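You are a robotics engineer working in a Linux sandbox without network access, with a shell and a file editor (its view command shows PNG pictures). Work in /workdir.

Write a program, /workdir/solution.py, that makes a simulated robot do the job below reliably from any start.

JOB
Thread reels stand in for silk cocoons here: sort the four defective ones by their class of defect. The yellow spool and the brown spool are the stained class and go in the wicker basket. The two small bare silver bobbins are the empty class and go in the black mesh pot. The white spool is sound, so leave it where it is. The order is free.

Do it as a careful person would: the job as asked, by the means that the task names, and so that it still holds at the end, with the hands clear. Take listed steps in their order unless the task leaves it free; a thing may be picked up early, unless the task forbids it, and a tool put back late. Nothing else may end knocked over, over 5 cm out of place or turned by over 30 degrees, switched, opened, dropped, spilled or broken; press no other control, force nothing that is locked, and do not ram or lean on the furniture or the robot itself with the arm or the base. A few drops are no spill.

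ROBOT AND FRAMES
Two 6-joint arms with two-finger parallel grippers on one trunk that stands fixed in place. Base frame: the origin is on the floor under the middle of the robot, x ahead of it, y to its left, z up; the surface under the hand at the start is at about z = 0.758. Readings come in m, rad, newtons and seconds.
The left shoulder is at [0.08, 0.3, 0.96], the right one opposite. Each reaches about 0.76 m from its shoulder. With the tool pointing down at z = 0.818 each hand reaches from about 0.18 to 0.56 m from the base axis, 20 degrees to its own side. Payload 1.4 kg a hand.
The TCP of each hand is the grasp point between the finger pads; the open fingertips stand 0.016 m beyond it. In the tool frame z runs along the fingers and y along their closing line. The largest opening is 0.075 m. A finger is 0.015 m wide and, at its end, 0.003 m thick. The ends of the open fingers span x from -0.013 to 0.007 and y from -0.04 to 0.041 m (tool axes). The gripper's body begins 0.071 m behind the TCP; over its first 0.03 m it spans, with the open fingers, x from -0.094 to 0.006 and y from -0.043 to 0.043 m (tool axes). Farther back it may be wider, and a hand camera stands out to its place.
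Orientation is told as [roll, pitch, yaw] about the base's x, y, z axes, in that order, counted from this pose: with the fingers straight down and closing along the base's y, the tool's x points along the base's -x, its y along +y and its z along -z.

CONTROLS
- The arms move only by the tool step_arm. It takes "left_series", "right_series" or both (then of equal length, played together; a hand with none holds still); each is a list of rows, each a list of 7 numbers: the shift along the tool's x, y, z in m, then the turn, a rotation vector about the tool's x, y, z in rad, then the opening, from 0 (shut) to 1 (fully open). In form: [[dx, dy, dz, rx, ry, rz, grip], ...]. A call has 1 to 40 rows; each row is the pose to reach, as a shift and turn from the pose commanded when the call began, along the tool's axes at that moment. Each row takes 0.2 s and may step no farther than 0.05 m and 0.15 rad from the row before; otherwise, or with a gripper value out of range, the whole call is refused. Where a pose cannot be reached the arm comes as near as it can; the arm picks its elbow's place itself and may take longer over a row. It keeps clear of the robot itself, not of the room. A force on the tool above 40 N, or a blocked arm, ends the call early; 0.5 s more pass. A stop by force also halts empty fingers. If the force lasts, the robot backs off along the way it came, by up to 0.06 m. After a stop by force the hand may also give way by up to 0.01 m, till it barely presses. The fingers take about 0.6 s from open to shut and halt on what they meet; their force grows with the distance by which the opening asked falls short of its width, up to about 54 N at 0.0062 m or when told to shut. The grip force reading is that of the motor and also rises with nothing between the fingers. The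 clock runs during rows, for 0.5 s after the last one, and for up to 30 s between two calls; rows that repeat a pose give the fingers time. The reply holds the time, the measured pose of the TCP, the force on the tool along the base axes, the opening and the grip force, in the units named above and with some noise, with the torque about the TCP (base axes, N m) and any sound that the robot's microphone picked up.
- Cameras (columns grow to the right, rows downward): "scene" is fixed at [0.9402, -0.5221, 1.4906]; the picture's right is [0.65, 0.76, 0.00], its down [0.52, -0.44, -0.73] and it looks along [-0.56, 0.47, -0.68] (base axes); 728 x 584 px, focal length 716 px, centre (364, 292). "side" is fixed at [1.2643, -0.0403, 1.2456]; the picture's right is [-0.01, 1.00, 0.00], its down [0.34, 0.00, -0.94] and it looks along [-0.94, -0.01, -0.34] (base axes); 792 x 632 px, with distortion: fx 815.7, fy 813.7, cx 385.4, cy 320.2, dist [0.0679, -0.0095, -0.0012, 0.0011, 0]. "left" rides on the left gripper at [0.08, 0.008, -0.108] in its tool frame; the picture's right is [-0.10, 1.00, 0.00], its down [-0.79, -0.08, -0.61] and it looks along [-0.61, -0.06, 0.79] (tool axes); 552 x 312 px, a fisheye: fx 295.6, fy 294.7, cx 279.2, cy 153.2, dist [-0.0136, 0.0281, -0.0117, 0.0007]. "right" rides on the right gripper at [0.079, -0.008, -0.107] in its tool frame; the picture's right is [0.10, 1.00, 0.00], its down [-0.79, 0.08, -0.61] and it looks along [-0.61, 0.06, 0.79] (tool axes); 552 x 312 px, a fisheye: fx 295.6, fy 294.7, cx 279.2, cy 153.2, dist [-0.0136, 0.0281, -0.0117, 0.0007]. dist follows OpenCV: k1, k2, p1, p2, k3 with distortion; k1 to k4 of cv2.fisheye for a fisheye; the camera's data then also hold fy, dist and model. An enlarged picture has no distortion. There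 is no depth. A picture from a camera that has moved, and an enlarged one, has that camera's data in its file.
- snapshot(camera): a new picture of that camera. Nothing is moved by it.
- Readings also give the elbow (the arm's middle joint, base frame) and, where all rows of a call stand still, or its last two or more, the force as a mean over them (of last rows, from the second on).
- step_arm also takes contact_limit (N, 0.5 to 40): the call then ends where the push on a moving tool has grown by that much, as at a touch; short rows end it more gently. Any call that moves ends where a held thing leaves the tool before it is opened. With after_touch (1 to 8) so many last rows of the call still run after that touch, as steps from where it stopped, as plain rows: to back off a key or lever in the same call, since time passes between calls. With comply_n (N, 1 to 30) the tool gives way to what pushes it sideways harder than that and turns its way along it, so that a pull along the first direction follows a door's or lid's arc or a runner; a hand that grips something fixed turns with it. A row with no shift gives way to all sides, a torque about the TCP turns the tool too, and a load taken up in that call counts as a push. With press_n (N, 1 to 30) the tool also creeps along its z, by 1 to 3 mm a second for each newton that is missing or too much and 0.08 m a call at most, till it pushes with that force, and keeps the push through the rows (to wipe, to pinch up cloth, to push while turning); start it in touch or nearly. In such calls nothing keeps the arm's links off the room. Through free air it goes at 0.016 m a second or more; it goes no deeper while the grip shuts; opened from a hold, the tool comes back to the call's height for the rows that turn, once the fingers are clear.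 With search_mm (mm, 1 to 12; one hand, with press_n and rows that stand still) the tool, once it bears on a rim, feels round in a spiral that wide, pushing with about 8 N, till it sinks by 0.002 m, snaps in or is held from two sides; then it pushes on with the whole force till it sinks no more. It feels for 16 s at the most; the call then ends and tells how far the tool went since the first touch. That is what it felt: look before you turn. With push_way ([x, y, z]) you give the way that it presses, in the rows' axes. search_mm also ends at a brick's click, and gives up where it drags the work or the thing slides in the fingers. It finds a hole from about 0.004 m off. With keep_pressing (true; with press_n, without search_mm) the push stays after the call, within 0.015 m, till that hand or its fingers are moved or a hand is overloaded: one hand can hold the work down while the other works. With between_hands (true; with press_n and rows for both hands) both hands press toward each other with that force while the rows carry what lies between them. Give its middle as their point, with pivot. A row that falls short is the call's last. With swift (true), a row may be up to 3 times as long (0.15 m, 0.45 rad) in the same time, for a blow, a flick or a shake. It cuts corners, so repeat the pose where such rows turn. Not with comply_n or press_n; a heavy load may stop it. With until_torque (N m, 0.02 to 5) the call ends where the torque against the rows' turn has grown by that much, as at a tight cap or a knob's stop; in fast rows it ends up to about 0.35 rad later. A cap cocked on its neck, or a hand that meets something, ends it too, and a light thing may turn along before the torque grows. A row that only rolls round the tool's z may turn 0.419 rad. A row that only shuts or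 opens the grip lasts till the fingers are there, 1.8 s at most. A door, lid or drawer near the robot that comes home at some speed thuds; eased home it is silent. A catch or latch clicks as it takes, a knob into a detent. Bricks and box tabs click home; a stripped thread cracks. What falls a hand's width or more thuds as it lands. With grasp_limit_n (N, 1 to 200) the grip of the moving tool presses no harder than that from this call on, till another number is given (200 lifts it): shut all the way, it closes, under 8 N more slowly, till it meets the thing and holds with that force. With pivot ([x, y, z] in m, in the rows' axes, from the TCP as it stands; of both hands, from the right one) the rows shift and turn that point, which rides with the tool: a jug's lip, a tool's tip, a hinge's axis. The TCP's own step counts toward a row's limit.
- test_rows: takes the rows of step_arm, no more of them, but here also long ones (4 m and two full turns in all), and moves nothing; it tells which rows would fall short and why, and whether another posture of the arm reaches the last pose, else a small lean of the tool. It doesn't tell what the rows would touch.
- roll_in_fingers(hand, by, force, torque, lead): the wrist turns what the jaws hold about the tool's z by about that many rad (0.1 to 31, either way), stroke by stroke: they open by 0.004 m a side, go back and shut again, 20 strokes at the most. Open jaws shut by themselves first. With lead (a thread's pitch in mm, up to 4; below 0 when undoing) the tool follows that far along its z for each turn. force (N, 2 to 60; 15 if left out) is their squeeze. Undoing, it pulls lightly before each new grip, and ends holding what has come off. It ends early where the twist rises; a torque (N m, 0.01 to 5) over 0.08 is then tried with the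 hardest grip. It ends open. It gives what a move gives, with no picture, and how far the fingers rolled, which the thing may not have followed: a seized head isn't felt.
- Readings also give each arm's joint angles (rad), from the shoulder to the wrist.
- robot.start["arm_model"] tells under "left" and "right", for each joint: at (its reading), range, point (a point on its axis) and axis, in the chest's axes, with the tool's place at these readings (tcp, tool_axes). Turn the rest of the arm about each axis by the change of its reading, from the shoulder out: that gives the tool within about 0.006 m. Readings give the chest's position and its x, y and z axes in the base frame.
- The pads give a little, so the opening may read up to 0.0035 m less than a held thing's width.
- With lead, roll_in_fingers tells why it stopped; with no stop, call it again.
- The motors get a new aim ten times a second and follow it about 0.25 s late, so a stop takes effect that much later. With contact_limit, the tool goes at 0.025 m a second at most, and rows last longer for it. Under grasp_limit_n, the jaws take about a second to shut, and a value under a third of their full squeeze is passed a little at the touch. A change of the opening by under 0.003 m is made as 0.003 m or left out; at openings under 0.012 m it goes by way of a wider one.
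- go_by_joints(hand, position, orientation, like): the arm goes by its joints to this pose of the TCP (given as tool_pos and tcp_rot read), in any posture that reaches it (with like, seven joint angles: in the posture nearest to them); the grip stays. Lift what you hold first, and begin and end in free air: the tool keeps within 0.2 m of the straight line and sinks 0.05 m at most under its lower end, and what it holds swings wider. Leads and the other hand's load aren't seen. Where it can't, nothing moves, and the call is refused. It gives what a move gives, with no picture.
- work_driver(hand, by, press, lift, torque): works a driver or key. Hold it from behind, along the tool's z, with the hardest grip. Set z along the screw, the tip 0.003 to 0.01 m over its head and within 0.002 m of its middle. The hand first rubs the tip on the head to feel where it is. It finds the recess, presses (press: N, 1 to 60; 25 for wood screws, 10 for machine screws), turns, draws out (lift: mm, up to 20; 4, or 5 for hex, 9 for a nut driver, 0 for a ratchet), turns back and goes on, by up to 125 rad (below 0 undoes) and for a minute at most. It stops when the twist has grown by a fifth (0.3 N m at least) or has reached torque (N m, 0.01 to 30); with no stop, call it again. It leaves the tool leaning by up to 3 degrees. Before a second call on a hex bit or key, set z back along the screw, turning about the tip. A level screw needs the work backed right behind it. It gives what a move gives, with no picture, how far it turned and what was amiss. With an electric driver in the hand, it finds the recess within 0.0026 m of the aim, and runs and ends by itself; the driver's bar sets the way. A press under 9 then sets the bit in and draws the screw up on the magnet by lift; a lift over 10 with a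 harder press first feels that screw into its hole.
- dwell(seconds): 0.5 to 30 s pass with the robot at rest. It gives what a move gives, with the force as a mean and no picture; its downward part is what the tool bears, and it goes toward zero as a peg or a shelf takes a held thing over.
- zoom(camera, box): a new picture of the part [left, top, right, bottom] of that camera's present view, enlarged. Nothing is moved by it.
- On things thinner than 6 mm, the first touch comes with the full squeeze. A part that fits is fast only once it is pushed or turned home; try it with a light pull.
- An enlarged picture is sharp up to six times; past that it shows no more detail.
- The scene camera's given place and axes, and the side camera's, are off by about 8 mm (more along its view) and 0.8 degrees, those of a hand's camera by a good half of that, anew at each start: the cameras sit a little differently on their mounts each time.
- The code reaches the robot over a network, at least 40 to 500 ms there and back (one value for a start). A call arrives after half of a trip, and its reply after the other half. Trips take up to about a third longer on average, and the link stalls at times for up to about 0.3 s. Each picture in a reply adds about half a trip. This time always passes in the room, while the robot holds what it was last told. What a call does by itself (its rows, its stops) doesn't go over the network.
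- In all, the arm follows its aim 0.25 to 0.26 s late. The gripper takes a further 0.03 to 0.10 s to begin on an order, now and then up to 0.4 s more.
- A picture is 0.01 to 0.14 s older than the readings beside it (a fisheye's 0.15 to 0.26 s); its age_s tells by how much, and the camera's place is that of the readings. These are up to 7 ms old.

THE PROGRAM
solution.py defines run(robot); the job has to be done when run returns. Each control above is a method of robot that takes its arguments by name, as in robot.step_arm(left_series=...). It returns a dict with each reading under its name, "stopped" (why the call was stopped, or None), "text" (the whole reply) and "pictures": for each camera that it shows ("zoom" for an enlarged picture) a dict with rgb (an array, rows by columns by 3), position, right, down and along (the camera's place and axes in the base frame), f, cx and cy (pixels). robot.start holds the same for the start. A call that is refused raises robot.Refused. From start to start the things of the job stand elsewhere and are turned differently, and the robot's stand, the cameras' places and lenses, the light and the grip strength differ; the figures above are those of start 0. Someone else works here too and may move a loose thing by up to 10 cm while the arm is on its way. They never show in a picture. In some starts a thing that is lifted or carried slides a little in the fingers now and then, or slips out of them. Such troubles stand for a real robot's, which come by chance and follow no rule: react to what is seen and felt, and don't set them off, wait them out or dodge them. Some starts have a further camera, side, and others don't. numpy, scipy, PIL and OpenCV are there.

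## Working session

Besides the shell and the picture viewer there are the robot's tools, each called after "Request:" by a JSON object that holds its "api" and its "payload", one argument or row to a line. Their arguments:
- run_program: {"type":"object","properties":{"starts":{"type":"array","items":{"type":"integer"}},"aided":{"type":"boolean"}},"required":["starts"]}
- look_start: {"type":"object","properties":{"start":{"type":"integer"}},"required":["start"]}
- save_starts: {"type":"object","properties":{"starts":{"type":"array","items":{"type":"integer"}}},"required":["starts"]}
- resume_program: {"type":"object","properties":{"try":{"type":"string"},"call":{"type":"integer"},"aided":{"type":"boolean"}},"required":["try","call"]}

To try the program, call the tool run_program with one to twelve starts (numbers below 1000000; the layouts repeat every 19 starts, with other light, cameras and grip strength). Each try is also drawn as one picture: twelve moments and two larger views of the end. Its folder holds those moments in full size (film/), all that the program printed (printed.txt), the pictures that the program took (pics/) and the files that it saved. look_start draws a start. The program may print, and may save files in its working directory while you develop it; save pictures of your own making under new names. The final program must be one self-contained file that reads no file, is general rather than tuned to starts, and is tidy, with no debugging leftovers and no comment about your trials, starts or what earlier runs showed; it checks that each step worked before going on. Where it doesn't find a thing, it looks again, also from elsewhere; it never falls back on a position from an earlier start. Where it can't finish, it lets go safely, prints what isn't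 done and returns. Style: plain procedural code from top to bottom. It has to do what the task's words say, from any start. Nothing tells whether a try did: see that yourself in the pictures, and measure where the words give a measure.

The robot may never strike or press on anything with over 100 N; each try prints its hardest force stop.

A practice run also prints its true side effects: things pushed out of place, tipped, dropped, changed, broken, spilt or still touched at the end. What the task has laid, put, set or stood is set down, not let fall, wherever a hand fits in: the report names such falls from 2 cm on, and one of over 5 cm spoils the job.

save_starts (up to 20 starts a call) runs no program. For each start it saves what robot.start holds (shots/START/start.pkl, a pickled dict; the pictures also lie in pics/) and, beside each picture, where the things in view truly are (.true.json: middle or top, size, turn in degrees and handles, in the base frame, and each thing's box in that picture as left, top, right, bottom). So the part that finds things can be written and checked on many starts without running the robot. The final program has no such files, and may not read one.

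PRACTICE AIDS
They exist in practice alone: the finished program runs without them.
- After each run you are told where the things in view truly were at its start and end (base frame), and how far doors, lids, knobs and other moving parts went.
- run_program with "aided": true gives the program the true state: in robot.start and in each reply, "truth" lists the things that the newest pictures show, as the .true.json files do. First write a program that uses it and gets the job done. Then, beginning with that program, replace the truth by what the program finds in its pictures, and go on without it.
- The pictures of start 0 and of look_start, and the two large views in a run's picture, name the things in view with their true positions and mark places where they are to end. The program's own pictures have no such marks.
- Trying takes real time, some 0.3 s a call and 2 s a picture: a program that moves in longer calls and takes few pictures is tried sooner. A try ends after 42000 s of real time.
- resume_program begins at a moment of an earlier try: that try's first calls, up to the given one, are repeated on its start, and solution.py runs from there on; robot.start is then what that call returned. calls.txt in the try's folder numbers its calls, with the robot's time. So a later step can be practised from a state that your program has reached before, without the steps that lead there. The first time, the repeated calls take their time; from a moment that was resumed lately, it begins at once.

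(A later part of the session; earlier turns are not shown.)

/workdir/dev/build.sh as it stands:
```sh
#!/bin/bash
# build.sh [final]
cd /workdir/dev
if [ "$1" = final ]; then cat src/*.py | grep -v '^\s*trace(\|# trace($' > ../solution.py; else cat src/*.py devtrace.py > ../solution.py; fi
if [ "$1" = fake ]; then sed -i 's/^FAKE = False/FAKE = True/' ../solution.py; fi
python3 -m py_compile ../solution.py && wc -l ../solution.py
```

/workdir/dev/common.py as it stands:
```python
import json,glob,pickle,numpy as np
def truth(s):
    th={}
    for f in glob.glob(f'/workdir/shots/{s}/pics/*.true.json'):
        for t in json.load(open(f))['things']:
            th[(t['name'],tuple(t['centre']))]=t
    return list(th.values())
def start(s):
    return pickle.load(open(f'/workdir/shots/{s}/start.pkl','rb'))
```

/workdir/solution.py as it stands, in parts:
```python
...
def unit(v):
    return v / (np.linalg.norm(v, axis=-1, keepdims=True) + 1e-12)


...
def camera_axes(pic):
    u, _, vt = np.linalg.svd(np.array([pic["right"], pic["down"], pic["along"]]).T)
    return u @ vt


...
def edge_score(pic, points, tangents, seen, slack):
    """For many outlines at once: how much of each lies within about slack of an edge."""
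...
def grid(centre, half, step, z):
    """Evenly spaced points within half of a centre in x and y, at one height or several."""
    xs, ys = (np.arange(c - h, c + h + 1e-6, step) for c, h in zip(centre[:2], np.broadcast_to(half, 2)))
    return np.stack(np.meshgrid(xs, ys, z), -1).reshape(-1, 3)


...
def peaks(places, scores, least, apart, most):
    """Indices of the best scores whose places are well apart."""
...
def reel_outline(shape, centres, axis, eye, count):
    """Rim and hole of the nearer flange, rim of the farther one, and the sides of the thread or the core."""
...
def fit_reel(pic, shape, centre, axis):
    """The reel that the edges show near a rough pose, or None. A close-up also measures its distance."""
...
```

```bash
cd /workdir && cp solution.py dev/solution_final_v5.py && cat dev/devtrace.py | head -120; grep -n "trace(" dev/src/*.py | cut -c1-220; cat dev/lg.sh; sed -n 455,850p solution.py
```

```text
# ---- development only
import time as _time, pickle as _pickle
_log = open("log.txt", "w")
_last = {}
np.set_printoptions(precision=4, suppress=True, linewidth=200)
def trace(*a):
    print(" ".join(str(x) for x in a).replace("np.float64", "").replace("array", ""), file=_log, flush=True)
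FAKE = False
_J = []
_new_job = new_job
def new_job(robot):
    _J.append(_new_job(robot)); return _J[0]
class _Spy:
    def __init__(s, r):
        if len(r.start.get("pictures", {})) < 3:
            r.start = dict(r.start, pictures={c: r.snapshot(camera=c)["pictures"][c] for c in ("scene", "left", "right")})
        s.r = r; s.start = r.start; s.Refused = r.Refused; s.n = 0; s.k = 0; s.slips = 0; s.rng = np.random.default_rng(int(r.start['pictures']['scene']['rgb'].sum())); s.note(r.start)
    def note(s, rep):
        for t in rep.get("truth") or []:
            if any(w in t["name"] for w in ("spool", "bobbin", "pot", "basket")) and "centre" in t:
                c = np.array(t["centre"]); old = _last.setdefault(t["name"], [])
                if not any(np.linalg.norm(c - o) < 0.002 for o in old):
                    old.append(c); trace("   TRUTH", t["name"], c, t.get("yaw"))
        if rep.get("sound") or "hear" in rep.get("text", "").lower() or "sound" in rep.get("text", "").lower():
            trace("   SOUND", rep.get("sound"), [l for l in rep["text"].splitlines() if "sound" in l.lower() or "hear" in l.lower()])
    def __getattr__(s, name):
        def call(**kw):
            if FAKE and name == "step_arm" and _J and _J[0].grasp and "press_n" not in kw:
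                g = _J[0].grasp; key = g["hand"] + "_series"
                if "fake" not in g:
                    g["fake"] = s.rng.integers(3, 22) if s.slips < 2 and s.rng.random() < 0.5 else 1e9
                rows = kw.get(key)
                if rows and rows[-1][6] == 0:
                    if g["fake"] < len(rows):
                        k = int(g["fake"]); g["fake"] = 1e9; s.slips += 1
                        rep = s.r.step_arm(**{key: rows[:k] + [r[:6] + [0.7] for r in (rows + rows[-1:] * 2)[k:k + 3]]}); s.n += 1
                        trace("FAKE SLIP", rep[g["hand"] + "_tool_pos"]); s.note(rep)
                        return dict(rep, stopped="fake slip")
                    g["fake"] -= len(rows)
            rep = getattr(s.r, name)(**kw); s.n += 1
            if name in ("zoom", "snapshot"):
                s.k += 1; trace("  [call %d pic %d %s %s]" % (s.n, s.k, name, kw))
            s.note(rep); return rep
        return call
_prepared = prepared
_pics = []
def prepared(job, camera, pic, enlarged=False):
    out = _prepared(job, camera, pic, enlarged)
    if pic is not job.robot.start["pictures"][camera]:
        rec = {k: v for k, v in out.items() if k != "rgb"}
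        rec.update(camera=camera, n=job.robot.k, call=job.robot.n, jpg=cv2.imencode(".png", pic["rgb"])[1].tobytes() if False else None,
                   tool={h: map_pose(job, h) for h in SIDE}, width={h: jaw_width(job, h) for h in SIDE})
        _pics.append(rec)
    return out
_sight = sight
_sights = []
def sight(job, camera, reel, doubt, other_axes=()):
    k = job.robot.k
    out = _sight(job, camera, reel, doubt, other_axes)
    if job.robot.k > k: _sights.append(dict(n=job.robot.k, camera=camera, reel=dict(reel), doubt=doubt, other_axes=other_axes, out=out))
    return out
_run = run
def run(robot):
    t0 = _time.process_time()
    try:
        _run(_Spy(robot))
    except Exception:
        import traceback; trace(traceback.format_exc()); print("EXC", traceback.format_exc()[-300:])
    trace("cpu", round(_time.process_time() - t0))
    _pickle.dump(_pics, open("pics.pkl", "wb")); _pickle.dump(_sights, open("sights.pkl", "wb"))
dev/src/35_containers.py:88:    trace("basket", pose, area, "%.2f" % (gain / max(area, 1)))
dev/src/40_plan.py:289:    trace("plan", reel["kind"], reel["centre"].round(3), best and (best["hand"], round(np.degrees(best["tilt"])), round(np.degrees(best["yaw"] - bearing(job, best["hand"], reel["centre"]))), best["
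dev/src/50_move.py:28:    trace("step", hand, "%.1f" % job.readings["t"], map_pose(job, hand)[0].round(4), "F", job.readings[hand + "_force"], "w", jaw_width(job, hand), job.readings["stopped"] or "", list(options) or ""
dev/src/50_move.py:50:        if np.all(miss < within) and np.trace(axes.T @ pose[1]) > 1 + 2 * np.cos(0.04):
dev/src/50_move.py:53:            trace("unsettled", (miss * 1e3).round(1))
dev/src/60_look.py:55:    trace("calibrate", hand, (offset @ axes * 1e3).round(1), "support %.2f" % support, "before %.2f" % job.eye_support[hand])
dev/src/60_look.py:83:        trace("  fit", fit["kind"], "%.2f aside %.1f" % (fit["support"], aside * 1e3))
dev/src/60_look.py:86:    trace("sight", camera, reel["kind"], "doubt", doubt, best and ("dev", ((best["centre"] - centre) * 1e3).round(1), "axis", best["axis"].round(3), "%.2f" % best["support"], best["looks"], best["st
dev/src/60_look.py:108:    trace("align", hand, "shift", (job.shift[hand] * 1e3).round(1), "lean", np.degrees(Rotation.from_matrix(job.lean[hand]).as_rotvec()).round(1))
dev/src/60_look.py:130:    trace("register", hand, len(seen), votes, (shifts[:, :2] * 1e3).round().tolist())
dev/src/60_look.py:221:    trace("gauge", np.round(errors, 4), job.scene_shift)
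dev/src/60_look.py:260:    trace("survey", job.basket, job.pot, "%.2f" % score, [(r["kind"][:2], r["centre"].round(3).tolist(), "S" if r["sorted"] else "", "" if stands(r) else "L") for r in job.reels])
dev/src/60_look.py:285:                trace("found", camera, job.reels[-1])
dev/src/70_task.py:55:        trace("held", ((grasp["held"]["centre"] - held["centre"]) * 1e3).round(1), "tilt %.0f" % np.degrees(grasp["tilt"]))
dev/src/70_task.py:84:        trace("basket check", basket is not None and ((basket[:2] - job.basket[:2]) * 1e3).round())
dev/src/70_task.py:100:    trace("down", round((height - position[2]) * 1e3, 1))
dev/src/70_task.py:120:    trace("pot", ((pot - job.pot) * 1e3).round(1), "%.2f" % score, "tilt %.0f" % np.degrees(end["tilt"]))
dev/src/70_task.py:143:    trace("end", end and {k: v for k, v in end.items() if k != "pose"})
dev/src/70_task.py:211:            trace("SETBACK", trouble)
#!/bin/bash
# lg.sh run pattern : compact log
for d in "${@:2}"; do echo "== $d"; grep -E "$1" /workdir/runs/$d/log.txt | cut -c1-${W:-190}; done


# ---------------------------------------------------------------- planning on the map
# A pose is a pair: the TCP's position and the tool's axes as the columns of a matrix.

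def tool_axes(yaw, tilt):
    """The fingers close level and lean from straight down by tilt toward the compass direction yaw."""
    return turn(yaw * UP) @ turn([0, -tilt, 0]) @ FINGERS_DOWN


def other(hand):
    return "left" if hand == "right" else "right"


def angle_between(yaw, another):
    return abs((yaw - another + np.pi) % (2 * np.pi) - np.pi)


def bearing(job, hand, point):
    dx, dy = point[:2] - job.pivot[hand][:2]
    return np.arctan2(dy, dx)


def spare_reach(job, hand, position, axes):
    """How far the arm is from being stretched at a pose; below zero also where the wrist is at a limit."""
    position, axes = to_arm(job, hand, (position, axes))
    wrist = position + axes @ WRIST - job.pivot[hand]
    out = unit(wrist * [1, 1, 0])
    normal = np.cross(UP, out)
    link = unit(axes[:, 2] - (axes[:, 2] @ normal) * normal)
    span = wrist - WRIST_LINK * link - 0.02 * out
    length = np.linalg.norm(span)
    fold = np.arccos(np.clip((FOREARM ** 2 + length ** 2 - UPPER_ARM ** 2) / (2 * FOREARM * length), -1, 1))
    bend = np.arctan2(span[2], span @ out) - fold - np.arctan2(link[2], link @ out)
    roll = np.arccos(np.clip(axes[:, 0] @ np.cross(normal, link), -1, 1))
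    return min(UPPER_ARM + FOREARM - 0.012 - length, 0.3 * (1.70 - bend), 0.3 * (1.9 - roll), length - 0.17)


def raised(job, hand, pose, height):
    """The pose lifted to a height, and drawn toward the shoulder as far as the arm's reach demands."""
    position = np.r_[pose[0][:2], max(height, pose[0][2])]
    inward = unit((job.pivot[hand] - position) * [1, 1, 0])
    for _ in range(30):
        short = -spare_reach(job, hand, position, pose[1])
        if short <= 0:
            break
        position = position + inward * np.clip(short, 0.002, 0.01)
    return position, pose[1]


def hand_points(opening, held=None):
    """Points on the hand's surface and on what it holds, in the tool frame."""
    points = [[x, side * (opening / 2 + y), z]
              for z, far, thick in FINGER_SECTIONS for side in (-1, 1) for y in (0, thick)
              for x in np.linspace(far, 0.007, int((0.007 - far) / 0.013) + 2)]
    points += itertools.product(np.linspace(-0.094, 0.007, 5), np.linspace(-0.044, 0.044, 5), [-0.075])
    points += itertools.product(np.linspace(0.0, 0.07, 6), [0.0], [-0.116])
    points += [[0.088 + 0.017 * x, y, -0.122 + 0.017 * z] for x, z, _ in ring(8) for y in (-0.018, 0, 0.018)]
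    points = np.array(points)
    return points if held is None else np.vstack([points, reel_points(held)])


def reel_points(reel):
    shape, axis = SHAPES[reel["kind"]], reel["axis"]
    across = unit(np.cross(axis, [0.3, 0.9, 0.1]))
    rim = shape["radius"] * ring(12)[:, :2] @ [across, np.cross(axis, across)]
    return np.vstack([reel["centre"] + rim + end * shape["height"] * axis for end in (-0.5, 0, 0.5)])


def basket_depth(job, points):
    """How far points lie inside the basket's outer wall (negative outside), at their height."""
    local = np.abs((points - [*job.basket[:2], 0]) @ turn(job.basket[2] * UP))[..., :2]
    rise = np.clip((points[..., 2:] - TABLE) / BASKET_HEIGHT, 0, 1)
    q = local - BASKET_FOOT - rise * (BASKET_RIM - BASKET_FOOT) + BASKET_CORNER
    return BASKET_CORNER - np.linalg.norm(np.maximum(q, 0), axis=-1) - np.minimum(q.max(-1), 0)


def clearance(job, points, but=None):
    """Least distance of the points (..., n, 3) from the pot, the basket and the reels other than but.

    A reel that is already sorted needs only half the room.
    """
    height = points[..., 2] - TABLE
    gaps = [np.full(height.shape, 0.2)]
    if job.pot is not None:
        wall = np.abs(np.linalg.norm(points[..., :2] - job.pot[:2], axis=-1) - POT_RADIUS + 0.001)
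        gaps.append(np.hypot(wall, np.maximum(height - POT_HEIGHT, 0)) - 0.0015)
    if job.basket is not None:
        wall = np.abs(basket_depth(job, points) - BASKET_WALL / 2)
        gaps.append(np.hypot(wall, np.maximum(height - BASKET_HEIGHT + BASKET_WALL / 2, 0)) - BASKET_WALL / 2)
    for reel in job.reels:
        if reel is not but:
            shape, offset = SHAPES[reel["kind"]], points - reel["centre"]
            along = np.abs(offset @ reel["axis"])
            across = np.sqrt(np.maximum(np.sum(offset ** 2, -1) - along ** 2, 0))
            gap = np.hypot(np.maximum(across - shape["radius"], 0), np.maximum(along - shape["height"] / 2, 0))
            gaps.append(gap * (2 if reel["sorted"] else 1))
    return np.min(gaps, axis=0).min(-1)


def between(first, last, step, step_angle=0.13):
    """Poses in even steps along the straight way from first (left out) to last."""
    spin = Rotation.from_matrix(first[1].T @ last[1]).as_rotvec()
    count = int(max(np.linalg.norm(last[0] - first[0]) / step, np.linalg.norm(spin) / step_angle)) + 1
    return [(first[0] + t * (last[0] - first[0]), first[1] @ turn(t * spin)) for t in np.arange(1, count + 1) / count]


def swept(points, poses):
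    """Where points of the tool frame come to lie at each of the poses."""
    return np.vstack([position + points @ axes.T for position, axes in poses])


def way_clearance(job, points, first, last, but=None):
    return clearance(job, swept(points, [first] + between(first, last, 0.008, 0.08)), but)


def stands(reel):
    return abs(reel["axis"][2]) > 0.7


def view_clearance(job, pose, point, but):
    """How freely the camera of a hand at a pose sees a point."""
    return clearance(job, np.linspace(pose[0] + pose[1] @ (HAND_CAMERA * [1, 0, 1]), point, 50), but)


def bare_share(job, point, radius):
    """How much of the table within radius of a point shows bare wood."""
    return np.sum(np.linalg.norm(job.wood - point[:2], axis=1) < radius) * 0.005 ** 2 / (np.pi * radius ** 2)


def failures_at(job, reel):
    return [failure for failure in job.failures if distance(failure, reel) < 0.015]


def grasps(job, hand, reel):
    """The ways in which a hand can take a reel, cheapest first; "held" is the reel in the tool frame."""
    shape, centre = SHAPES[reel["kind"]], reel["centre"]
    out = bearing(job, hand, centre)
    if stands(reel):
        foot = centre[2] - shape["height"] / 2
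        ways = [(out + a, 2 * shape["radius"]) for a in np.radians(np.arange(-90, 91, 15))]
    else:
        foot = centre[2] - shape["radius"]
        along = np.arctan2(reel["axis"][1], reel["axis"][0])
        ways = [(along + k * np.pi / 2, shape["height"] if k % 2 else 2 * shape["radius"]) for k in range(4)]
    tips_up = 0.016 if shape is SPOOL and stands(reel) else 0.002
    top = reel_points(reel)[:, 2].max()
    found = []
    for (yaw, width), tilt in itertools.product(ways, np.radians(np.arange(5, 46, 5))):
        axes = tool_axes(yaw, tilt)
        position = centre - axes @ ([-0.002, 0, 0.002] if tips_up > 0.01 else [-0.001, 0, 0.009])
        position[2] = foot + tips_up - (axes @ [0.0065, 0, 0.016])[2]
        spare = spare_reach(job, hand, position + (top - foot) * UP, axes)
        if min(spare, spare_reach(job, hand, position, axes)) < 0.002:
            continue
        for room in (0.012, 0.007):
            opening = min(width + 2 * room, FULL_OPENING)
            points = hand_points(opening)
            gap = way_clearance(job, points, (position, axes), (position + 0.06 * UP, axes), reel)
            if gap < 0.004 or (position + points[-24:] @ axes.T)[:, 2].min() < TABLE + 0.015:
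                continue
            cost = (0.03 / min(gap, 0.025) + 0.8 * angle_between(yaw, out) + 2 * abs(tilt - 0.26)
                    + 60 * (0.012 - room) + 40 * max(0.02 - spare, 0) + 0.3 * (width > 0.04)
                    + 3 * (view_clearance(job, (position, axes), centre, reel) < 0.008)
                    + 4 * sum(f["hand"] == hand and angle_between(f["yaw"], yaw) < 0.4 for f in failures_at(job, reel)))
            if tips_up < 0.01:
                cost += sum(1 - min(bare_share(job, centre + side * opening / 2 * axes[:, 1], 0.008), 1)
                            for side in (-1, 1))
            found.append({"hand": hand, "pose": (position, axes), "yaw": yaw, "tilt": tilt, "width": width,
                          "opening": opening, "rise": top - foot - tips_up, "cost": cost,
                          "held": dict(reel, centre=(centre - position) @ axes, axis=reel["axis"] @ axes)})
    return sorted(found, key=lambda grasp: grasp["cost"])


def resting_pose(held, place, axes):
    """The pose at which the held reel is over a place and its lowest point is at that place's height."""
    position = place - axes @ held["centre"]
    position[2] = place[2] - (reel_points(held) @ axes.T)[:, 2].min()
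    return position, axes


def best_set_down(job, grasp, places, costs, but):
    """The cheapest pose for setting the held reel down at one of the places, leaning as it was taken."""
    def risk(gap):
        return (0.05 / np.clip(gap, 0.001, 0.04)) ** 2

    if not len(places):
        return None
    hand, held = grasp["hand"], grasp["held"]
    points = hand_points(min(grasp["width"] + 0.016, FULL_OPENING), held)
    out = bearing(job, hand, places.mean(0))
    options = []
    for twist in np.radians(np.arange(-75, 76, 15)):
        axes = tool_axes(out + twist, grasp["tilt"])
        positions = places + resting_pose(held, np.zeros(3), axes)[0]
        gaps = clearance(job, positions[:, None] + points @ axes.T, but)
        options += [(cost + 0.5 * abs(twist), gap, place, out + twist, (position, axes))
                    for cost, gap, place, position in zip(costs, gaps, places, positions) if gap > 0.006]
    best = None
    for cost, gap, place, yaw, pose in sorted(options, key=lambda option: option[0] + risk(option[1])):
        if best and cost + risk(gap) >= best["cost"]:
            break
        spare = min(spare_reach(job, hand, *pose), spare_reach(job, hand, pose[0] + 0.03 * UP, pose[1]))
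        if spare > 0.002:
            gap = way_clearance(job, points, pose, raised(job, hand, pose, pose[0][2] + 0.115), but)
            cost += risk(gap) + 30 * max(0.02 - spare, 0)
            if gap > 0.006 and (best is None or cost < best["cost"]):
                best = {"pose": pose, "place": place, "yaw": yaw, "cost": cost, "gap": gap}
    return best


def basket_set_down(job, grasp, but=None):
    """A set-down on the basket's floor, well inside its wall."""
    places = grid(job.basket, 0.13, 0.015, TABLE + BASKET_FLOOR)
    near = np.linalg.norm(places - job.pivot[grasp["hand"]], axis=1)
    places = places[(basket_depth(job, places) > 0.045) & (near < 0.7)]
    return best_set_down(job, grasp, places, np.zeros(len(places)), but)


def table_set_down(job, grasp, taker, but=None):
    """A set-down on bare table, well off its edge, from where the hand taker can take the reel on."""
    places = grid([0.5, 0.0], [0.2, 0.3], 0.015, TABLE)
    far = np.linalg.norm((places - job.pivot[taker])[:, :2], axis=1)
    near = np.linalg.norm((places - job.pivot[grasp["hand"]])[:, :2], axis=1)
    edge = np.array([cv2.pointPolygonTest(job.table_outline, tuple(p[:2] * 1000), True) / 1000 for p in places])
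    bare = np.array([bare_share(job, place, 0.03) for place in places])
    costs = (25 * np.maximum(far - 0.50, 0) + 40 * np.maximum(0.08 - edge, 0) + 2 * np.maximum(0.9 - bare, 0)
             + 0.06 / np.clip(clearance(job, places[:, None] + [0.02 * UP, 0.1 * UP], but), 1e-3, 0.09))
    usable = (edge > 0.03) & (far < 0.62) & (near < 0.64)
    if job.basket is not None:
        usable &= basket_depth(job, places) < 0
    if job.pot is not None:
        usable &= np.linalg.norm(places - job.pot, axis=1) > POT_RADIUS
    return best_set_down(job, grasp, places[usable], costs[usable], but)


def pot_release(job, grasp, twists, tilts, but=None):
    """The lowest pose at which the held bobbin is inside the pot's rim and the hand is clear of it."""
    hand, held = grasp["hand"], grasp["held"]
    points = hand_points(grasp["width"] + 0.008, held)
    out = bearing(job, hand, job.pot)
    forward = np.array([np.cos(out), np.sin(out), 0])
    heights = POT_HEIGHT + np.arange(0.03, -0.06, -0.003)
    best = None
    for twist, tilt, ahead in itertools.product(twists, tilts, (0.0, 0.006, -0.006, -0.012)):
        axes = tool_axes(out + twist, tilt)
        positions = job.pot + ahead * forward + heights[:, None] * UP - axes @ held["centre"]
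        if min(spare_reach(job, hand, positions[i], axes) for i in (0, 12)) < 0.002:
            continue
        shell = positions[:, None] + points @ axes.T
        clear = ((clearance(job, shell, but) > 0.007) & (clearance(job, shell[:, -60:-36], but) > 0.015)
                 & (shell[..., 2].min(-1) > TABLE + 0.02))
        lowest = np.argmin(np.r_[clear, False]) - 1
        cost = 30 * heights[lowest] + 0.5 * abs(twist) + 0.3 * tilt + 25 * abs(ahead)
        if lowest >= 0 and (best is None or cost < best["cost"]):
            best = {"pose": (positions[lowest], axes), "twist": twist, "yaw": out + twist, "tilt": tilt, "cost": cost}
    return best


def best_end(job, grasp, but=None):
    """Where a grasped reel is best taken: into its container or, at a price, toward the other hand."""
    hand, container = grasp["hand"], job.pot if grasp["held"]["kind"] == "bobbin" else job.basket
    if container is None:
        return None
    if container is job.pot:
        end = pot_release(job, grasp, np.radians([0, -20, 20, -40, 40]), np.radians(np.arange(15, 81, 5)), but)
    else:
        end = basket_set_down(job, grasp, but)
    passed_on = any(np.linalg.norm((place - grasp["pose"][0])[:2]) < 0.04 for place in job.relays)
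    relay_helps = container[1] * SIDE[hand] < 0 and not passed_on
    if end is None or relay_helps and end["cost"] > 7:
        relay = table_set_down(job, grasp, other(hand), but)
        if relay:
            relay["cost"] += 6 if relay_helps else 200
            end = relay if end is None or relay["cost"] < end["cost"] else end
    return end


def best_grasp(job, reel, ways):
    """Of the ways to take a reel, the one that with its way on costs least; None if none leads on."""
    best, least, tried = None, np.inf, set()
    for grasp in sorted(ways, key=lambda grasp: grasp["cost"]):
        sort = grasp["hand"], grasp["width"], reel["kind"] == "bobbin" or grasp["tilt"]
        if sort not in tried and grasp["cost"] + 1.5 < least:
            tried.add(sort)
            end = best_end(job, grasp, reel)
            if end and grasp["cost"] + end["cost"] < least:
                best, least = grasp, grasp["cost"] + end["cost"]
    return best


def next_move(job):
    """The unsorted reel that stands most freely and has been tried least, and its grasp."""
    options = [(reel, grasps(job, "left", reel) + grasps(job, "right", reel))
               for reel in job.reels if reel["kind"] in CONTAINER and not reel["sorted"]]
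    options.sort(key=lambda option: min((grasp["cost"] for grasp in option[1]), default=np.inf)
                 + max(job.tries[option[0]["kind"]] / STOCK[option[0]["kind"]] - 2, 0))
    for reel, ways in options:
        grasp = best_grasp(job, reel, ways)
        if grasp:
            return reel, grasp
    return None, None


# ---------------------------------------------------------------- moving the arms
# An arm's readings differ from the map by a shift and a lean, which its camera measures as it works.

def to_arm(job, hand, pose):
    return pose[0] + job.shift[hand], job.lean[hand] @ pose[1]


def read_pose(job, hand):
    axes = Rotation.from_euler("xyz", job.readings[hand + "_tcp_rot"]).as_matrix() @ FINGERS_DOWN
    return np.array(job.readings[hand + "_tool_pos"]), axes


def map_pose(job, hand):
    position, axes = read_pose(job, hand)
    return position - job.shift[hand], job.lean[hand].T @ axes


def jaw_width(job, hand):
    return job.readings[hand + "_grip_width"]


def step_arm(job, hand, moves, **options):
    """Plays shifts and turns on one arm with its present grip."""
    rows = [[float(v) for v in (*move, job.opening[hand] / FULL_OPENING)] for move in moves]
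    job.readings = job.robot.step_arm(**{hand + "_series": rows}, **options)
    if job.readings["stopped"]:
        raise Setback(job.readings["stopped"])


def play(job, hand, poses, stride=0.025):
    """Moves straight through poses on the map."""
    way = [read_pose(job, hand)]
    for pose in poses:
        way += between(way[-1], to_arm(job, hand, pose), stride)
    for first in range(0, len(way) - 1, 38):
        origin, axes = way[first]
        moves = [[*((p - origin) @ axes), *Rotation.from_matrix(axes.T @ r).as_rotvec()]
                 for p, r in way[first + 1:first + 39]]
        step_arm(job, hand, moves + moves[-1:])


def settle(job, hand, pose, within, stride=0.012):
    """Repeats a move until the soft joints have brought the tool there; returns whether it came near."""
    for tries in range(6):
        position, axes = map_pose(job, hand)
        miss = np.abs(position - pose[0])
        if np.all(miss < within) and np.trace(axes.T @ pose[1]) > 1 + 2 * np.cos(0.04):
            return True
        if tries == 5 or tries >= 3 and miss.max() > 0.012:
            return miss.max() < 0.008
        play(job, hand, [pose], stride)


def lower(job, hand, pose, within):
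    """Moves slowly to a pose that has to be reached."""
    if not settle(job, hand, pose, within):
        raise Setback("something is in the hand's way")


def set_grip(job, hand, opening, **options):
    job.opening[hand] = min(opening, FULL_OPENING)
    step_arm(job, hand, np.zeros((2, 6)), **options)


def travel(job, hand, goal, margin=0.025, least=0.0):
    """Goes up, across and down to a pose, as low as clears everything and at the least height given."""
    start = map_pose(job, hand)
    held = job.grasp["held"] if job.grasp and job.grasp["hand"] == hand else None
    points = hand_points(max(jaw_width(job, hand), job.opening[hand]), held)
    best = None
    for height in np.arange(max(min(start[0][2], goal[0][2]), least), TABLE + 0.28, 0.012):
        rise, over = raised(job, hand, start, height), raised(job, hand, goal, height)
        across = swept(points, [rise] + between(rise, over, 0.012))
        gap = min(clearance(job, across), across[:, 2].min() - TABLE)
        if best is None or gap > best[0]:
            best = gap, rise, over
        if gap >= margin:
            break
    if best:
        settle(job, hand, best[1], 0.008, 0.02)
    play(job, hand, [best[2], goal] if best else [goal])


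def park(job, hand):
    """Swings an arm out to its side, where it hides nothing and leaves room for the other."""
    yaw = SIDE[hand] * np.radians(55)
    position = job.pivot[hand] + [0.31 * np.cos(yaw), 0.31 * np.sin(yaw), -0.03]
    if np.linalg.norm(read_pose(job, hand)[0] - position) > 0.04:
        travel(job, hand, (position - job.shift[hand], tool_axes(yaw, 0.0)), 0.04, TABLE + 0.165)


# ---------------------------------------------------------------- looking
```

```bash
cd /workdir/dev && ./build.sh
```

```text
1445 ../solution.py
```

Request:
{"api": "run_program", "payload": {
  "starts": [113],
  "aided": true
}}

```text
start 113: the program ran to its end; ended at 311 s after 181 calls; force stops 1, the hardest at 40 N; side effects: none; picture: runs/023_start113/film.png
truly, at the start (base frame, m): empty bobbin middle [0.485, -0.182, 0.764], turned -7.0 degrees; pen pot middle [0.722, -0.015, 0.807], turned -90.0 degrees; empty bobbin middle [0.543, -0.074, 0.764], turned 139.0 degrees; brown thread spool middle [0.496, -0.093, 0.779], turned -14.0 degrees; finished-work basket middle [0.636, 0.243, 0.808], turned -69.0 degrees; yellow thread spool middle [0.523, -0.339, 0.779], turned -171.0 degrees; white thread spool middle [0.533, -0.291, 0.779], turned 69.0 degrees; middle table drawer middle [0.561, -0.25, 0.666], slid to 0.0 (shut 0.0, open 0.24); right table drawer middle [0.561, -0.53, 0.666], slid to 0.0 (shut 0.0, open 0.24); yellow marking chalk middle [0.617, -0.628, 0.761], turned -140.0 degrees; mobile phone middle [0.785, -0.165, 0.762], turned -86.0 degrees; cut ankara piece middle [0.813, -0.307, 0.758], its own corners [[0.713, -0.232, 0.758], [0.714, -0.379, 0.758], [0.91, -0.379, 0.758], [0.909, -0.231, 0.759]],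 100% lying open
truly, at the end (base frame, m): empty bobbin middle [0.696, -0.019, 0.771], turned 20.0 degrees; pen pot middle [0.722, -0.015, 0.807], turned -90.0 degrees; empty bobbin middle [0.72, -0.017, 0.768], turned 40.0 degrees; brown thread spool middle [0.663, 0.181, 0.787], turned -51.0 degrees; finished-work basket middle [0.636, 0.243, 0.808], turned -69.0 degrees; yellow thread spool middle [0.595, 0.265, 0.787], turned -148.0 degrees; white thread spool middle [0.533, -0.291, 0.779], turned 69.0 degrees; right table drawer middle [0.561, -0.53, 0.666], slid to 0.0 (shut 0.0, open 0.24); yellow marking chalk middle [0.617, -0.628, 0.761], turned -140.0 degrees
truly, parts that move: middle table drawer slides from 0 (shut) to 240 (open) mm: 0 at the start, 0 to 0 on the way, 0 at the end; right table drawer slides from 0 (shut) to 240 (open) mm: 0 at the start, 0 to 0 on the way, 0 at the end; stitch length lever turns from 30 (shut) to -28 (open) degrees: 22 at the start, 22 to 22 on the way, 22 at the end; winder spindle turns from 0 (shut) to 360 (open) degrees: 0 at the start, 0 to 0 on the way, 0 at the end; hand wheel turns from 0 (shut) to 360 (open) degrees: -0 at the start, -0 to -0 on the way, -0 at the end; bobbin winder lever turns from 0 (shut) to 50 (open) degrees: 0 at the start, 0 to 0 on the way, 0 at the end; needle bar slides from -3 (shut) to 29 (open) mm: 7.7 at the start, 7.7 to 7.7 on the way, 7.7 at the end; foot pressure screw turns from -180 (shut) to 180 (open) degrees: 0 at the start, 0 to 0 on the way, 0 at the end
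Looking again: stopped in row 1 (left hand): the force on the tool passed its limit at 40 N (the readings are from after the stop); the commanded pose is now the measured one
```

```bash
cd /workdir && cp dev/solution_final_v5.py solution.py && md5sum solution.py; grep -vE "TRUTH|^  \[call" runs/023_start113/log.txt | cut -c1-200 | sed -n 1,75p; echo ...; grep -n -B14 -A14 "SETBACK" runs/023_start113/log.txt | cut -c1-220
```

```text
b5587eec043557fc5bd18e4306cbbdc7  solution.py
step left 1.3 [0.3982 0.3009 0.9182] F [0.0, -0.1, -1.7] w 0.0751  
step left 4.9 [0.237  0.5538 0.9345] F [-2.0, -3.2, -1.8] w 0.0751  
step right 6.2 [ 0.3965 -0.3001  0.918 ] F [1.0, 0.1, -1.9] w 0.0751  
step right 9.7 [ 0.2384 -0.553   0.9322] F [-1.9, 3.4, -1.2] w 0.0751  
  fit white spool 0.96 aside 1.1
  fit white spool 0.96 aside 1.1
sight scene white spool doubt 0.008 ('dev', ([2.6, 4.8, 2.9]), 'axis', ([0.002, 0.002, 1.   ]), '0.96', 'white spool', 0.06)
  fit stained spool 0.88 aside 1.4
  fit stained spool 0.88 aside 1.4
sight scene stained spool doubt 0.008 ('dev', ([2.9, 6.1, 3.6]), 'axis', ([0.003, 0.002, 1.   ]), '0.88', 'stained spool', 0.62)
  fit stained spool 0.98 aside 0.7
  fit stained spool 0.98 aside 0.7
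sight scene stained spool doubt 0.008 ('dev', ([1.6, 2.4, 1.8]), 'axis', ([0.002, 0.002, 1.   ]), '0.98', 'stained spool', 0.46)
gauge [0.0031 0.0037 0.0022] [-0.0034 -0.0023 -0.0031]
basket [ 0.6331  0.2409 -1.2008] 14140 0.56
  fit white spool 0.97 aside 1.2
  fit white spool 0.97 aside 1.2
sight scene white spool doubt 0.008 ('dev', ([0.7, 2.1, 0.4]), 'axis', ([0.002, 0.002, 1.   ]), '0.97', 'white spool', 0.06)
  fit stained spool 0.99 aside 0.8
  fit stained spool 0.99 aside 0.8
sight scene stained spool doubt 0.008 ('dev', ([-1.1, -0.2, -1.4]), 'axis', ([0.002, 0.002, 1.   ]), '0.99', 'stained spool', 0.45)
  fit stained spool 0.88 aside 1.2
  fit stained spool 0.88 aside 1.2
sight scene stained spool doubt 0.008 ('dev', ([0.5, 2.3, 0.4]), 'axis', ([0.003, 0.002, 1.   ]), '0.88', 'stained spool', 0.61)
  fit bobbin 1.00 aside 0.8
  fit bobbin 1.00 aside 0.8
sight scene bobbin doubt 0.008 ('dev', ([-3.8, -3.2, -5.6]), 'axis', ([-0.   , -0.001,  1.   ]), '1.00', 'bobbin', 0.0)
  fit bobbin 0.99 aside 0.9
  fit None 0.55 aside 9.1
  fit bobbin 1.00 aside 0.9
sight scene bobbin doubt 0.008 ('dev', ([-5.8, -5.7, -7.5]), 'axis', ([-0.001, -0.001,  1.   ]), '1.00', 'bobbin', 0.0)
survey [ 0.6331  0.2409 -1.2008] [ 0.722 -0.016  0.758] 0.66 [('st', [0.494, -0.097, 0.78], '', ''), ('st', [0.522, -0.344, 0.78], '', ''), ('wh', [0.531, -0.296, 0.78], '', ''), ('bo', [0.541, -0.078
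plan stained spool [ 0.494 -0.097  0.78 ] ('left', 45, 30, 0.052000000000000005, (2.8), (6.3))
step left 28.2 [ 0.4061 -0.0101  0.9174] F [-6.1, 5.3, -3.5] w 0.0521  
calibrate left [-1.4  2.5  0.9] support 0.99 before 0.00
register left 2 [2 2 1] [[10.0, -26.0], [16.0, -31.0], [75.0, 78.0]]
  fit stained spool 0.92 aside 1.2
  fit stained spool 0.92 aside 1.2
  fit stained spool 0.91 aside 1.2
sight left stained spool doubt 0.075 ('dev', ([-3.5,  4.8,  7.1]), 'axis', ([-0.072,  0.018,  0.997]), '0.92', 'stained spool', 0.37)
align left shift [ -0.1 -19.8   1.2] lean [-0.7 -2.9  0. ]
step left 32.7 [ 0.4642 -0.0918  0.8609] F [-1.0, 0.5, 1.9] w 0.0521  
  fit stained spool 0.65 aside 10.6
  fit stained spool 0.94 aside 8.4
sight left stained spool doubt 0.02 ('dev', ([-4.2,  4.7, 12.2]), 'axis', ([-0.029,  0.007,  1.   ]), '0.94', 'stained spool', 0.61)
align left shift [ -5.7 -14.7  12.9] lean [-1.  -4.1  0. ]
step left 34.7 [ 0.4844 -0.0965  0.8206] F [-3.5, 5.2, 0.7] w 0.0521  
step left 35.8 [ 0.4941 -0.0969  0.8297] F [-3.8, 3.9, 0.6] w 0.0521  
step left 36.9 [ 0.4928 -0.097   0.8288] F [-0.1, 0.2, -0.2] w 0.0521  
  fit stained spool 0.98 aside 3.3
  fit stained spool 0.98 aside 3.3
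sight left stained spool doubt 0.012 ('dev', ([1.7, 2.7, 0.9]), 'axis', ([-0.013,  0.   ,  1.   ]), '0.98', 'stained spool', 0.5)
align left shift [ -4.4 -12.   13.8] lean [-1.  -4.6  0. ]
step left 39.2 [ 0.4907 -0.0957  0.7933] F [-0.5, -1.4, 1.0] w 0.0521  
step left 40.4 [ 0.4901 -0.0953  0.7898] F [-2.6, 0.2, 1.3] w 0.0521  
  fit stained spool 0.96 aside 0.5
  fit None 0.74 aside 3.2
  fit stained spool 0.56 aside 3.0
  fit stained spool 0.96 aside 0.5
sight left stained spool doubt 0.008 ('dev', ([ 0. , -0.5, -0.2]), 'axis', ([-0.009,  0.   ,  1.   ]), '0.96', 'stained spool', 0.5)
align left shift [ -4.4 -12.5  13.6] lean [-1.  -4.6  0. ]
step left 43.6 [ 0.4903 -0.0952  0.788 ] F [-2.8, 2.7, 0.9] w 0.027  ['grasp_limit_n']
step left 45.1 [ 0.4867 -0.0919  0.8011] F [0.4, -0.2, -2.4] w 0.027  
step left 46.4 [ 0.4899 -0.0954  0.8171] F [-0.2, 1.0, -1.9] w 0.027  
  fit stained spool 0.67 aside 1.8
  fit stained spool 0.56 aside 3.7
  fit stained spool 0.76 aside 0.7
sight left stained spool doubt 0.015 ('dev', ([ 0.9, -0. ,  0.4]), 'axis', ([ 0.235, -0.049,  0.971]), '0.76', 'stained spool', 0.55)
held [-0.9  0.2  0.3] tilt 54
end {'place': ([0.6681, 0.1709, 0.766 ]), 'yaw': (-1.1473938135475439), 'cost': (2.5541424100573638), 'gap': (0.035493986884564774)}
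step left 49.5 [ 0.4911 -0.0933  0.9263] F [0.8, -0.5, -2.1] w 0.027  
step left 53.2 [0.6654 0.1735 0.9255] F [-16.1, -0.9, -2.2] w 0.027  
basket [ 0.6343  0.2414 -1.1996] 14088 0.51
basket check [1. 0.]
step left 55.9 [0.6656 0.174  0.8413] F [-2.2, 0.7, 2.3] w 0.027  
...
108-   TRUTH brown thread spool [0.66  0.163 0.84 ] -66.0
109-step left 55.9 [0.6656 0.174  0.8413] F [-2.2, 0.7, 2.3] w 0.027  
110-  [call 36 pic 19 zoom {'camera': 'left', 'box': [182.0, 28.0, 385.0, 231.0]}]
111-  fit stained spool 0.57 aside 0.3
112-  fit stained spool 0.89 aside 1.3
113-  fit stained spool 0.56 aside 3.7
114-  fit stained spool 0.61 aside 2.4
115-sight left stained spool doubt 0.015 ('dev', ([-0.1, -0. ,  1.3]), 'axis', ([-0.076,  0.162,  0.984]), '0.89', 'stained spool', 0.46)
116-held [-1.  -0.1 -0.8] tilt 41
117-   TRUTH brown thread spool [0.641 0.169 0.789] -66.0
118-step left 58.2 [0.6723 0.1727 0.8195] F [-15.0, 2.2, 1.9] w 0.027  
119-step left 59.4 [0.6906 0.1708 0.8463] F [-30.4, 3.4, 5.3] w 0.027  
120-   TRUTH brown thread spool [0.648 0.169 0.797] -67.0
121-step left 60.7 [0.6758 0.1728 0.8155] F [12.9, -1.7, -1.3] w 0.027 stopped in row 1 (left hand): the force on the tool passed its limit at 40 N (the readings are from after the stop); the commanded pose is now the me
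122:SETBACK stopped in row 1 (left hand): the force on the tool passed its limit at 40 N (the readings are from after the stop); the commanded pose is now the measured one
123-   TRUTH brown thread spool [0.655 0.168 0.804] -67.0
124-step left 61.8 [0.6745 0.1736 0.8084] F [13.3, -1.0, -1.0] w 0.027  
125-   TRUTH brown thread spool [0.629 0.174 0.952] -67.0
126-step left 64.1 [0.6329 0.1828 0.9467] F [9.2, -0.3, 3.1] w 0.027  
127-   TRUTH brown thread spool [0.619 0.174 0.936] -67.0
128-step left 65.3 [0.6268 0.1834 0.9388] F [4.1, -0.5, 1.7] w 0.027  
129-   TRUTH brown thread spool [0.249 0.536 0.929] 48.0
130-step left 70.8 [0.2427 0.5669 0.9245] F [0.2, -1.1, 1.2] w 0.027  
131-  [call 44 pic 20 snapshot {'camera': 'scene'}]
132-basket [ 0.6329  0.2408 -1.1986] 14146 0.56
133-  [call 45 pic 21 zoom {'camera': 'scene', 'box': [173.0, 336.0, 210.0, 373.0]}]
134-  fit bobbin 1.00 aside 0.8
135-  fit bobbin 1.00 aside 0.8
136-sight scene bobbin doubt 0.008 ('dev', ([-4.9, -5.2, -6.9]), 'axis', ([ 0.   , -0.001,  1.   ]), '1.00', 'bobbin', 0.0)
```

```bash
cd /workdir && sed -n 96,175p runs/023_start113/log.txt | cut -c1-230; ls runs/023_start113/film; sed -n 30,46p runs/023_start113/calls.txt; cat dev/kin.py | head -80
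```

```text
held [-0.9  0.2  0.3] tilt 54
end {'place': ([0.6681, 0.1709, 0.766 ]), 'yaw': (-1.1473938135475439), 'cost': (2.5541424100573638), 'gap': (0.035493986884564774)}
   TRUTH brown thread spool [ 0.496 -0.091  0.916] -14.0
step left 49.5 [ 0.4911 -0.0933  0.9263] F [0.8, -0.5, -2.1] w 0.027  
   TRUTH brown thread spool [0.652 0.164 0.908] -65.0
   TRUTH navy thread spool [1.    0.132 0.968] -90.0
   TRUTH bobbin winder lever [1.031 0.088 0.954] None
step left 53.2 [0.6654 0.1735 0.9255] F [-16.1, -0.9, -2.2] w 0.027  
  [call 34 pic 18 snapshot {'camera': 'scene'}]
   TRUTH brown thread spool [0.655 0.164 0.914] -65.0
basket [ 0.6343  0.2414 -1.1996] 14088 0.51
basket check [1. 0.]
   TRUTH brown thread spool [0.66  0.163 0.84 ] -66.0
step left 55.9 [0.6656 0.174  0.8413] F [-2.2, 0.7, 2.3] w 0.027  
  [call 36 pic 19 zoom {'camera': 'left', 'box': [182.0, 28.0, 385.0, 231.0]}]
  fit stained spool 0.57 aside 0.3
  fit stained spool 0.89 aside 1.3
  fit stained spool 0.56 aside 3.7
  fit stained spool 0.61 aside 2.4
sight left stained spool doubt 0.015 ('dev', ([-0.1, -0. ,  1.3]), 'axis', ([-0.076,  0.162,  0.984]), '0.89', 'stained spool', 0.46)
held [-1.  -0.1 -0.8] tilt 41
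   TRUTH brown thread spool [0.641 0.169 0.789] -66.0
step left 58.2 [0.6723 0.1727 0.8195] F [-15.0, 2.2, 1.9] w 0.027  
step left 59.4 [0.6906 0.1708 0.8463] F [-30.4, 3.4, 5.3] w 0.027  
   TRUTH brown thread spool [0.648 0.169 0.797] -67.0
step left 60.7 [0.6758 0.1728 0.8155] F [12.9, -1.7, -1.3] w 0.027 stopped in row 1 (left hand): the force on the tool passed its limit at 40 N (the readings are from after the stop); the commanded pose is now the measured one 
SETBACK stopped in row 1 (left hand): the force on the tool passed its limit at 40 N (the readings are from after the stop); the commanded pose is now the measured one
   TRUTH brown thread spool [0.655 0.168 0.804] -67.0
step left 61.8 [0.6745 0.1736 0.8084] F [13.3, -1.0, -1.0] w 0.027  
   TRUTH brown thread spool [0.629 0.174 0.952] -67.0
step left 64.1 [0.6329 0.1828 0.9467] F [9.2, -0.3, 3.1] w 0.027  
   TRUTH brown thread spool [0.619 0.174 0.936] -67.0
step left 65.3 [0.6268 0.1834 0.9388] F [4.1, -0.5, 1.7] w 0.027  
   TRUTH brown thread spool [0.249 0.536 0.929] 48.0
step left 70.8 [0.2427 0.5669 0.9245] F [0.2, -1.1, 1.2] w 0.027  
  [call 44 pic 20 snapshot {'camera': 'scene'}]
basket [ 0.6329  0.2408 -1.1986] 14146 0.56
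  [call 45 pic 21 zoom {'camera': 'scene', 'box': [173.0, 336.0, 210.0, 373.0]}]
  fit bobbin 1.00 aside 0.8
  fit bobbin 1.00 aside 0.8
sight scene bobbin doubt 0.008 ('dev', ([-4.9, -5.2, -6.9]), 'axis', ([ 0.   , -0.001,  1.   ]), '1.00', 'bobbin', 0.0)
survey [ 0.6329  0.2408 -1.1986] [ 0.722 -0.016  0.758] 0.66 [('st', [0.522, -0.344, 0.78], '', ''), ('wh', [0.531, -0.296, 0.78], '', ''), ('bo', [0.548, -0.168, 0.764], '', ''), ('bo', [0.483, -0.187, 0.764], '', '')]
  [call 46 pic 22 zoom {'camera': 'left', 'box': [182.0, 31.0, 385.0, 233.0]}]
  fit stained spool 0.86 aside 0.6
  fit stained spool 0.61 aside 1.2
  fit stained spool 0.57 aside 5.0
sight left stained spool doubt 0.015 ('dev', ([-0.1,  0.3,  0.6]), 'axis', ([0.418, 0.541, 0.73 ]), '0.86', 'stained spool', 0.43)
held [-0.2  0.3 -0.6] tilt 39
end {'place': ([0.6679, 0.1858, 0.766 ]), 'yaw': (-0.8857088189746053), 'cost': (2.8223530702875785), 'gap': (0.03414816831709551)}
   TRUTH brown thread spool [0.644 0.191 0.9  ] -50.0
step left 79.8 [0.6538 0.1966 0.9076] F [-12.6, 1.6, -2.9] w 0.027  
  [call 48 pic 23 snapshot {'camera': 'scene'}]
   TRUTH brown thread spool [0.647 0.191 0.905] -50.0
basket [0.6341 0.2413 1.9478] 14086 0.52
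basket check [1. 1.]
   TRUTH brown thread spool [0.657 0.182 0.837] -51.0
step left 82.2 [0.6644 0.1869 0.8398] F [-0.1, 0.8, 0.8] w 0.027  
  [call 50 pic 24 zoom {'camera': 'left', 'box': [183.0, 31.0, 386.0, 234.0]}]
  fit stained spool 0.91 aside 0.2
  fit None 0.65 aside 3.8
  fit stained spool 0.70 aside 1.8
  fit None 0.56 aside 6.3
sight left stained spool doubt 0.015 ('dev', ([-0.2, -0. ,  0. ]), 'axis', ([ 0.031, -0.06 ,  0.998]), '0.91', 'stained spool', 0.52)
held [ 0.1 -0.2 -0.1] tilt 39
   TRUTH brown thread spool [0.66  0.181 0.806] -51.0
step left 84.6 [0.6674 0.1867 0.809 ] F [0.0, 1.1, 1.2] w 0.027  
   TRUTH brown thread spool [0.661 0.181 0.789] -51.0
step left 86.5 [0.6679 0.1864 0.7913] F [1.6, 0.8, 1.9] w 0.027  ['press_n', 'push_way']
   TRUTH brown thread spool [0.664 0.18  0.788] -51.0
step left 88.4 [0.6707 0.186  0.7901] F [-6.0, 1.5, 3.1] w 0.027  ['press_n', 'push_way']
down -6.8
step left 89.7 [0.6696 0.1862 0.7802] F [-6.0, 1.3, 1.7] w 0.0429  
step left 91.5 [0.6638 0.1865 0.7981] F [8.8, -0.5, -3.1] w 0.0429  
step left 92.8 [0.671  0.1854 0.8209] F [0.6, 0.3, -2.3] w 0.0429  
step left 95.0 [0.6476 0.1876 0.9281] F [8.5, -0.3, 1.5] w 0.0429  
step left 100.7 [0.2473 0.569  0.922 ] F [-0.2, -0.4, 1.2] w 0.0429  
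  [call 59 pic 25 snapshot {'camera': 'scene'}]
basket [ 0.6329  0.2408 -1.1991] 14146 0.55
  [call 60 pic 26 zoom {'camera': 'scene', 'box': [314.0, 486.0, 389.0, 560.0]}]
  fit stained spool 0.97 aside 0.8
00_0s.png
01_28s.png
02_53s.png
03_65s.png
04_80s.png
05_101s.png
06_131s.png
07_162s.png
08_200s.png
09_238s.png
10_280s.png
11_311s.png
30 46.4 s step_arm
31 46.6 s zoom
32 49.5 s step_arm
33 53.2 s step_arm
34 53.4 s snapshot
35 55.9 s step_arm
36 56.1 s zoom
37 58.2 s step_arm
38 59.4 s step_arm
39 60.7 s step_arm
40 61.8 s step_arm
41 64.1 s step_arm
42 65.3 s step_arm
43 70.8 s step_arm
44 71.0 s snapshot
45 72.8 s zoom
46 73.3 s zoom
import numpy as np
from scipy.spatial.transform import Rotation as Rot
from common import *
IDX=[0,1,3,4,5,6]
def rotm(a,t):
    K=np.array([[0,-a[2],a[1]],[a[2],0,-a[0]],[-a[1],a[0],0]])
    return np.eye(3)+np.sin(t)*K+(1-np.cos(t))*K@K
class Arm:
    def __init__(s,m,chest=(0,0,0.96)):
        s.at=np.array(m['at'])[IDX]; s.rng=np.array(m['range'])[IDX]
        s.pt=np.array(m['point'])[IDX]+chest; ax=np.array(m['axis'])[IDX]; s.ax=ax/np.linalg.norm(ax,axis=1)[:,None]
        s.tcp=np.array(m['tcp'])+chest; s.R=Rot.from_matrix(np.array(m['tool_axes']).T).as_matrix()
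    def fk(s,q):
        R=np.eye(3); t=np.zeros(3); P=[];A=[]
        for i in range(6):
            P.append(R@s.pt[i]+t); A.append(R@s.ax[i])
            Ri=rotm(s.ax[i],q[i]-s.at[i])
            t=t+R@(s.pt[i]-Ri@s.pt[i]); R=R@Ri
        return R@s.tcp+t,R@s.R,np.array(P),np.array(A)
    def ik(s,p,R,q=None,m=0.0):
        q=s.at.copy() if q is None else q.copy()
        for it in range(60):
            p0,R0,P,A=s.fk(q)
            e=np.r_[p-p0,0.3*Rot.from_matrix(R@R0.T).as_rotvec()]
            if np.linalg.norm(e)<1e-4: break
            J=np.vstack([np.cross(A,p0-P).T,0.3*A.T])
            dq=J.T@np.linalg.solve(J@J.T+1e-4*np.eye(6),e)
            dq*=min(1,0.4/np.abs(dq).max())
            q=np.clip(q+dq,s.rng[:,0]+m,s.rng[:,1]-m)
        return q,np.linalg.norm(e)
D=np.diag([-1.,1,-1])
def pose(az,tilt,roll=0):
    return Rot.from_euler('z',az).as_matrix()@Rot.from_euler('y',-tilt).as_matrix()@D@Rot.from_euler('z',roll).as_matrix()
if __name__=='__main__':
    a=Arm(start(0)['arm_model']['right'])
    for z in (0.775,0.8,0.87,0.92):
      for roll in (0,90,-90):
        out=[]
        for tilt in (0,10,20,30,40,50,60,75,90):
            best=None;q=None
            for r in np.arange(0.3,0.85,0.005):
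                q2,e=a.ik(np.array([0.06+r,-0.3,z]),pose(0,np.radians(tilt),np.radians(roll)),q)
                if e<5e-4: best=r;q=q2
            out.append(f'{tilt}:{best:.3f}' if best else f'{tilt}:-')
        print(z,roll,out)
    for s in range(19):
        o=f'{s:2d} '
        for t in truth(s):
            n=t['name']
            if 'spool' in n or 'bobbin' in n or 'pot' in n or 'basket' in n:
                c=np.array(t['centre'][:2]); o+=f"{n[:3]} {np.linalg.norm(c-[.06,-.3]):.2f}/{np.linalg.norm(c-[.06,.3]):.2f}  "
        print(o)
```

```bash
cd /workdir && cat > /tmp/replay.py <<'E'
import sys, json, numpy as np, cv2
sys.path.insert(0,'/workdir')
import solution as S
np.set_printoptions(precision=3,suppress=True)
d='runs/022_start113/pics/'
def load(n):
    p=json.load(open(d+n+'.json')); p={k:(np.array(v) if isinstance(v,list) else v) for k,v in p.items()}
    p['rgb']=cv2.imread(d+n+'.png')[...,::-1].copy(); p['axes']=S.camera_axes(p); p.update(on_hand=True,enlarged=True,cast=(0.,0.)); return p
for n in ['020_zoom','022_zoom','032_zoom','034_zoom','044_zoom','046_zoom','102_zoom','105_zoom','108_zoom']:
    p=load(n); h,w=p['rgb'].shape[:2]
    ray=S.unit(p['axes']@np.array([(w/2-p['cx'])/p['f'],(h/2-p['cy'])/p['f'],1]))
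    best=None
    for dist in np.arange(0.12,0.32,0.02):
        c=p['position']+dist*ray
        places=c+S.grid([0,0],0.03,0.0015,0.0)@p['axes'].T
        sc=S.edge_score(p,*S.reel_outline(S.SPOOL,places,S.UP,p['position'],24),0.0012)
        for i in S.peaks(places,sc,0.2,0.004,2):
            f=S.fit_reel(p,S.SPOOL,places[i],S.UP)
            if f and (best is None or f['support']>best['support']): best=f
    v=best['centre']-p['position']
    print(n,'cam',p['position'],'support %.2f'%best['support'],best['kind'],'centre',best['centre'],'range %.3f'%np.linalg.norm(v),'aside from box centre %.1f mm'%(1e3*np.linalg.norm(np.cross(v,ray))),'axis',best['axis'])
E
python3 /tmp/replay.py
```

```text
Traceback (most recent call last):
  File "/tmp/replay.py", line 20, in <module>
    v=best['centre']-p['position']
      ~~~~^^^^^^^^^^
TypeError: 'NoneType' object is not subscriptable
```

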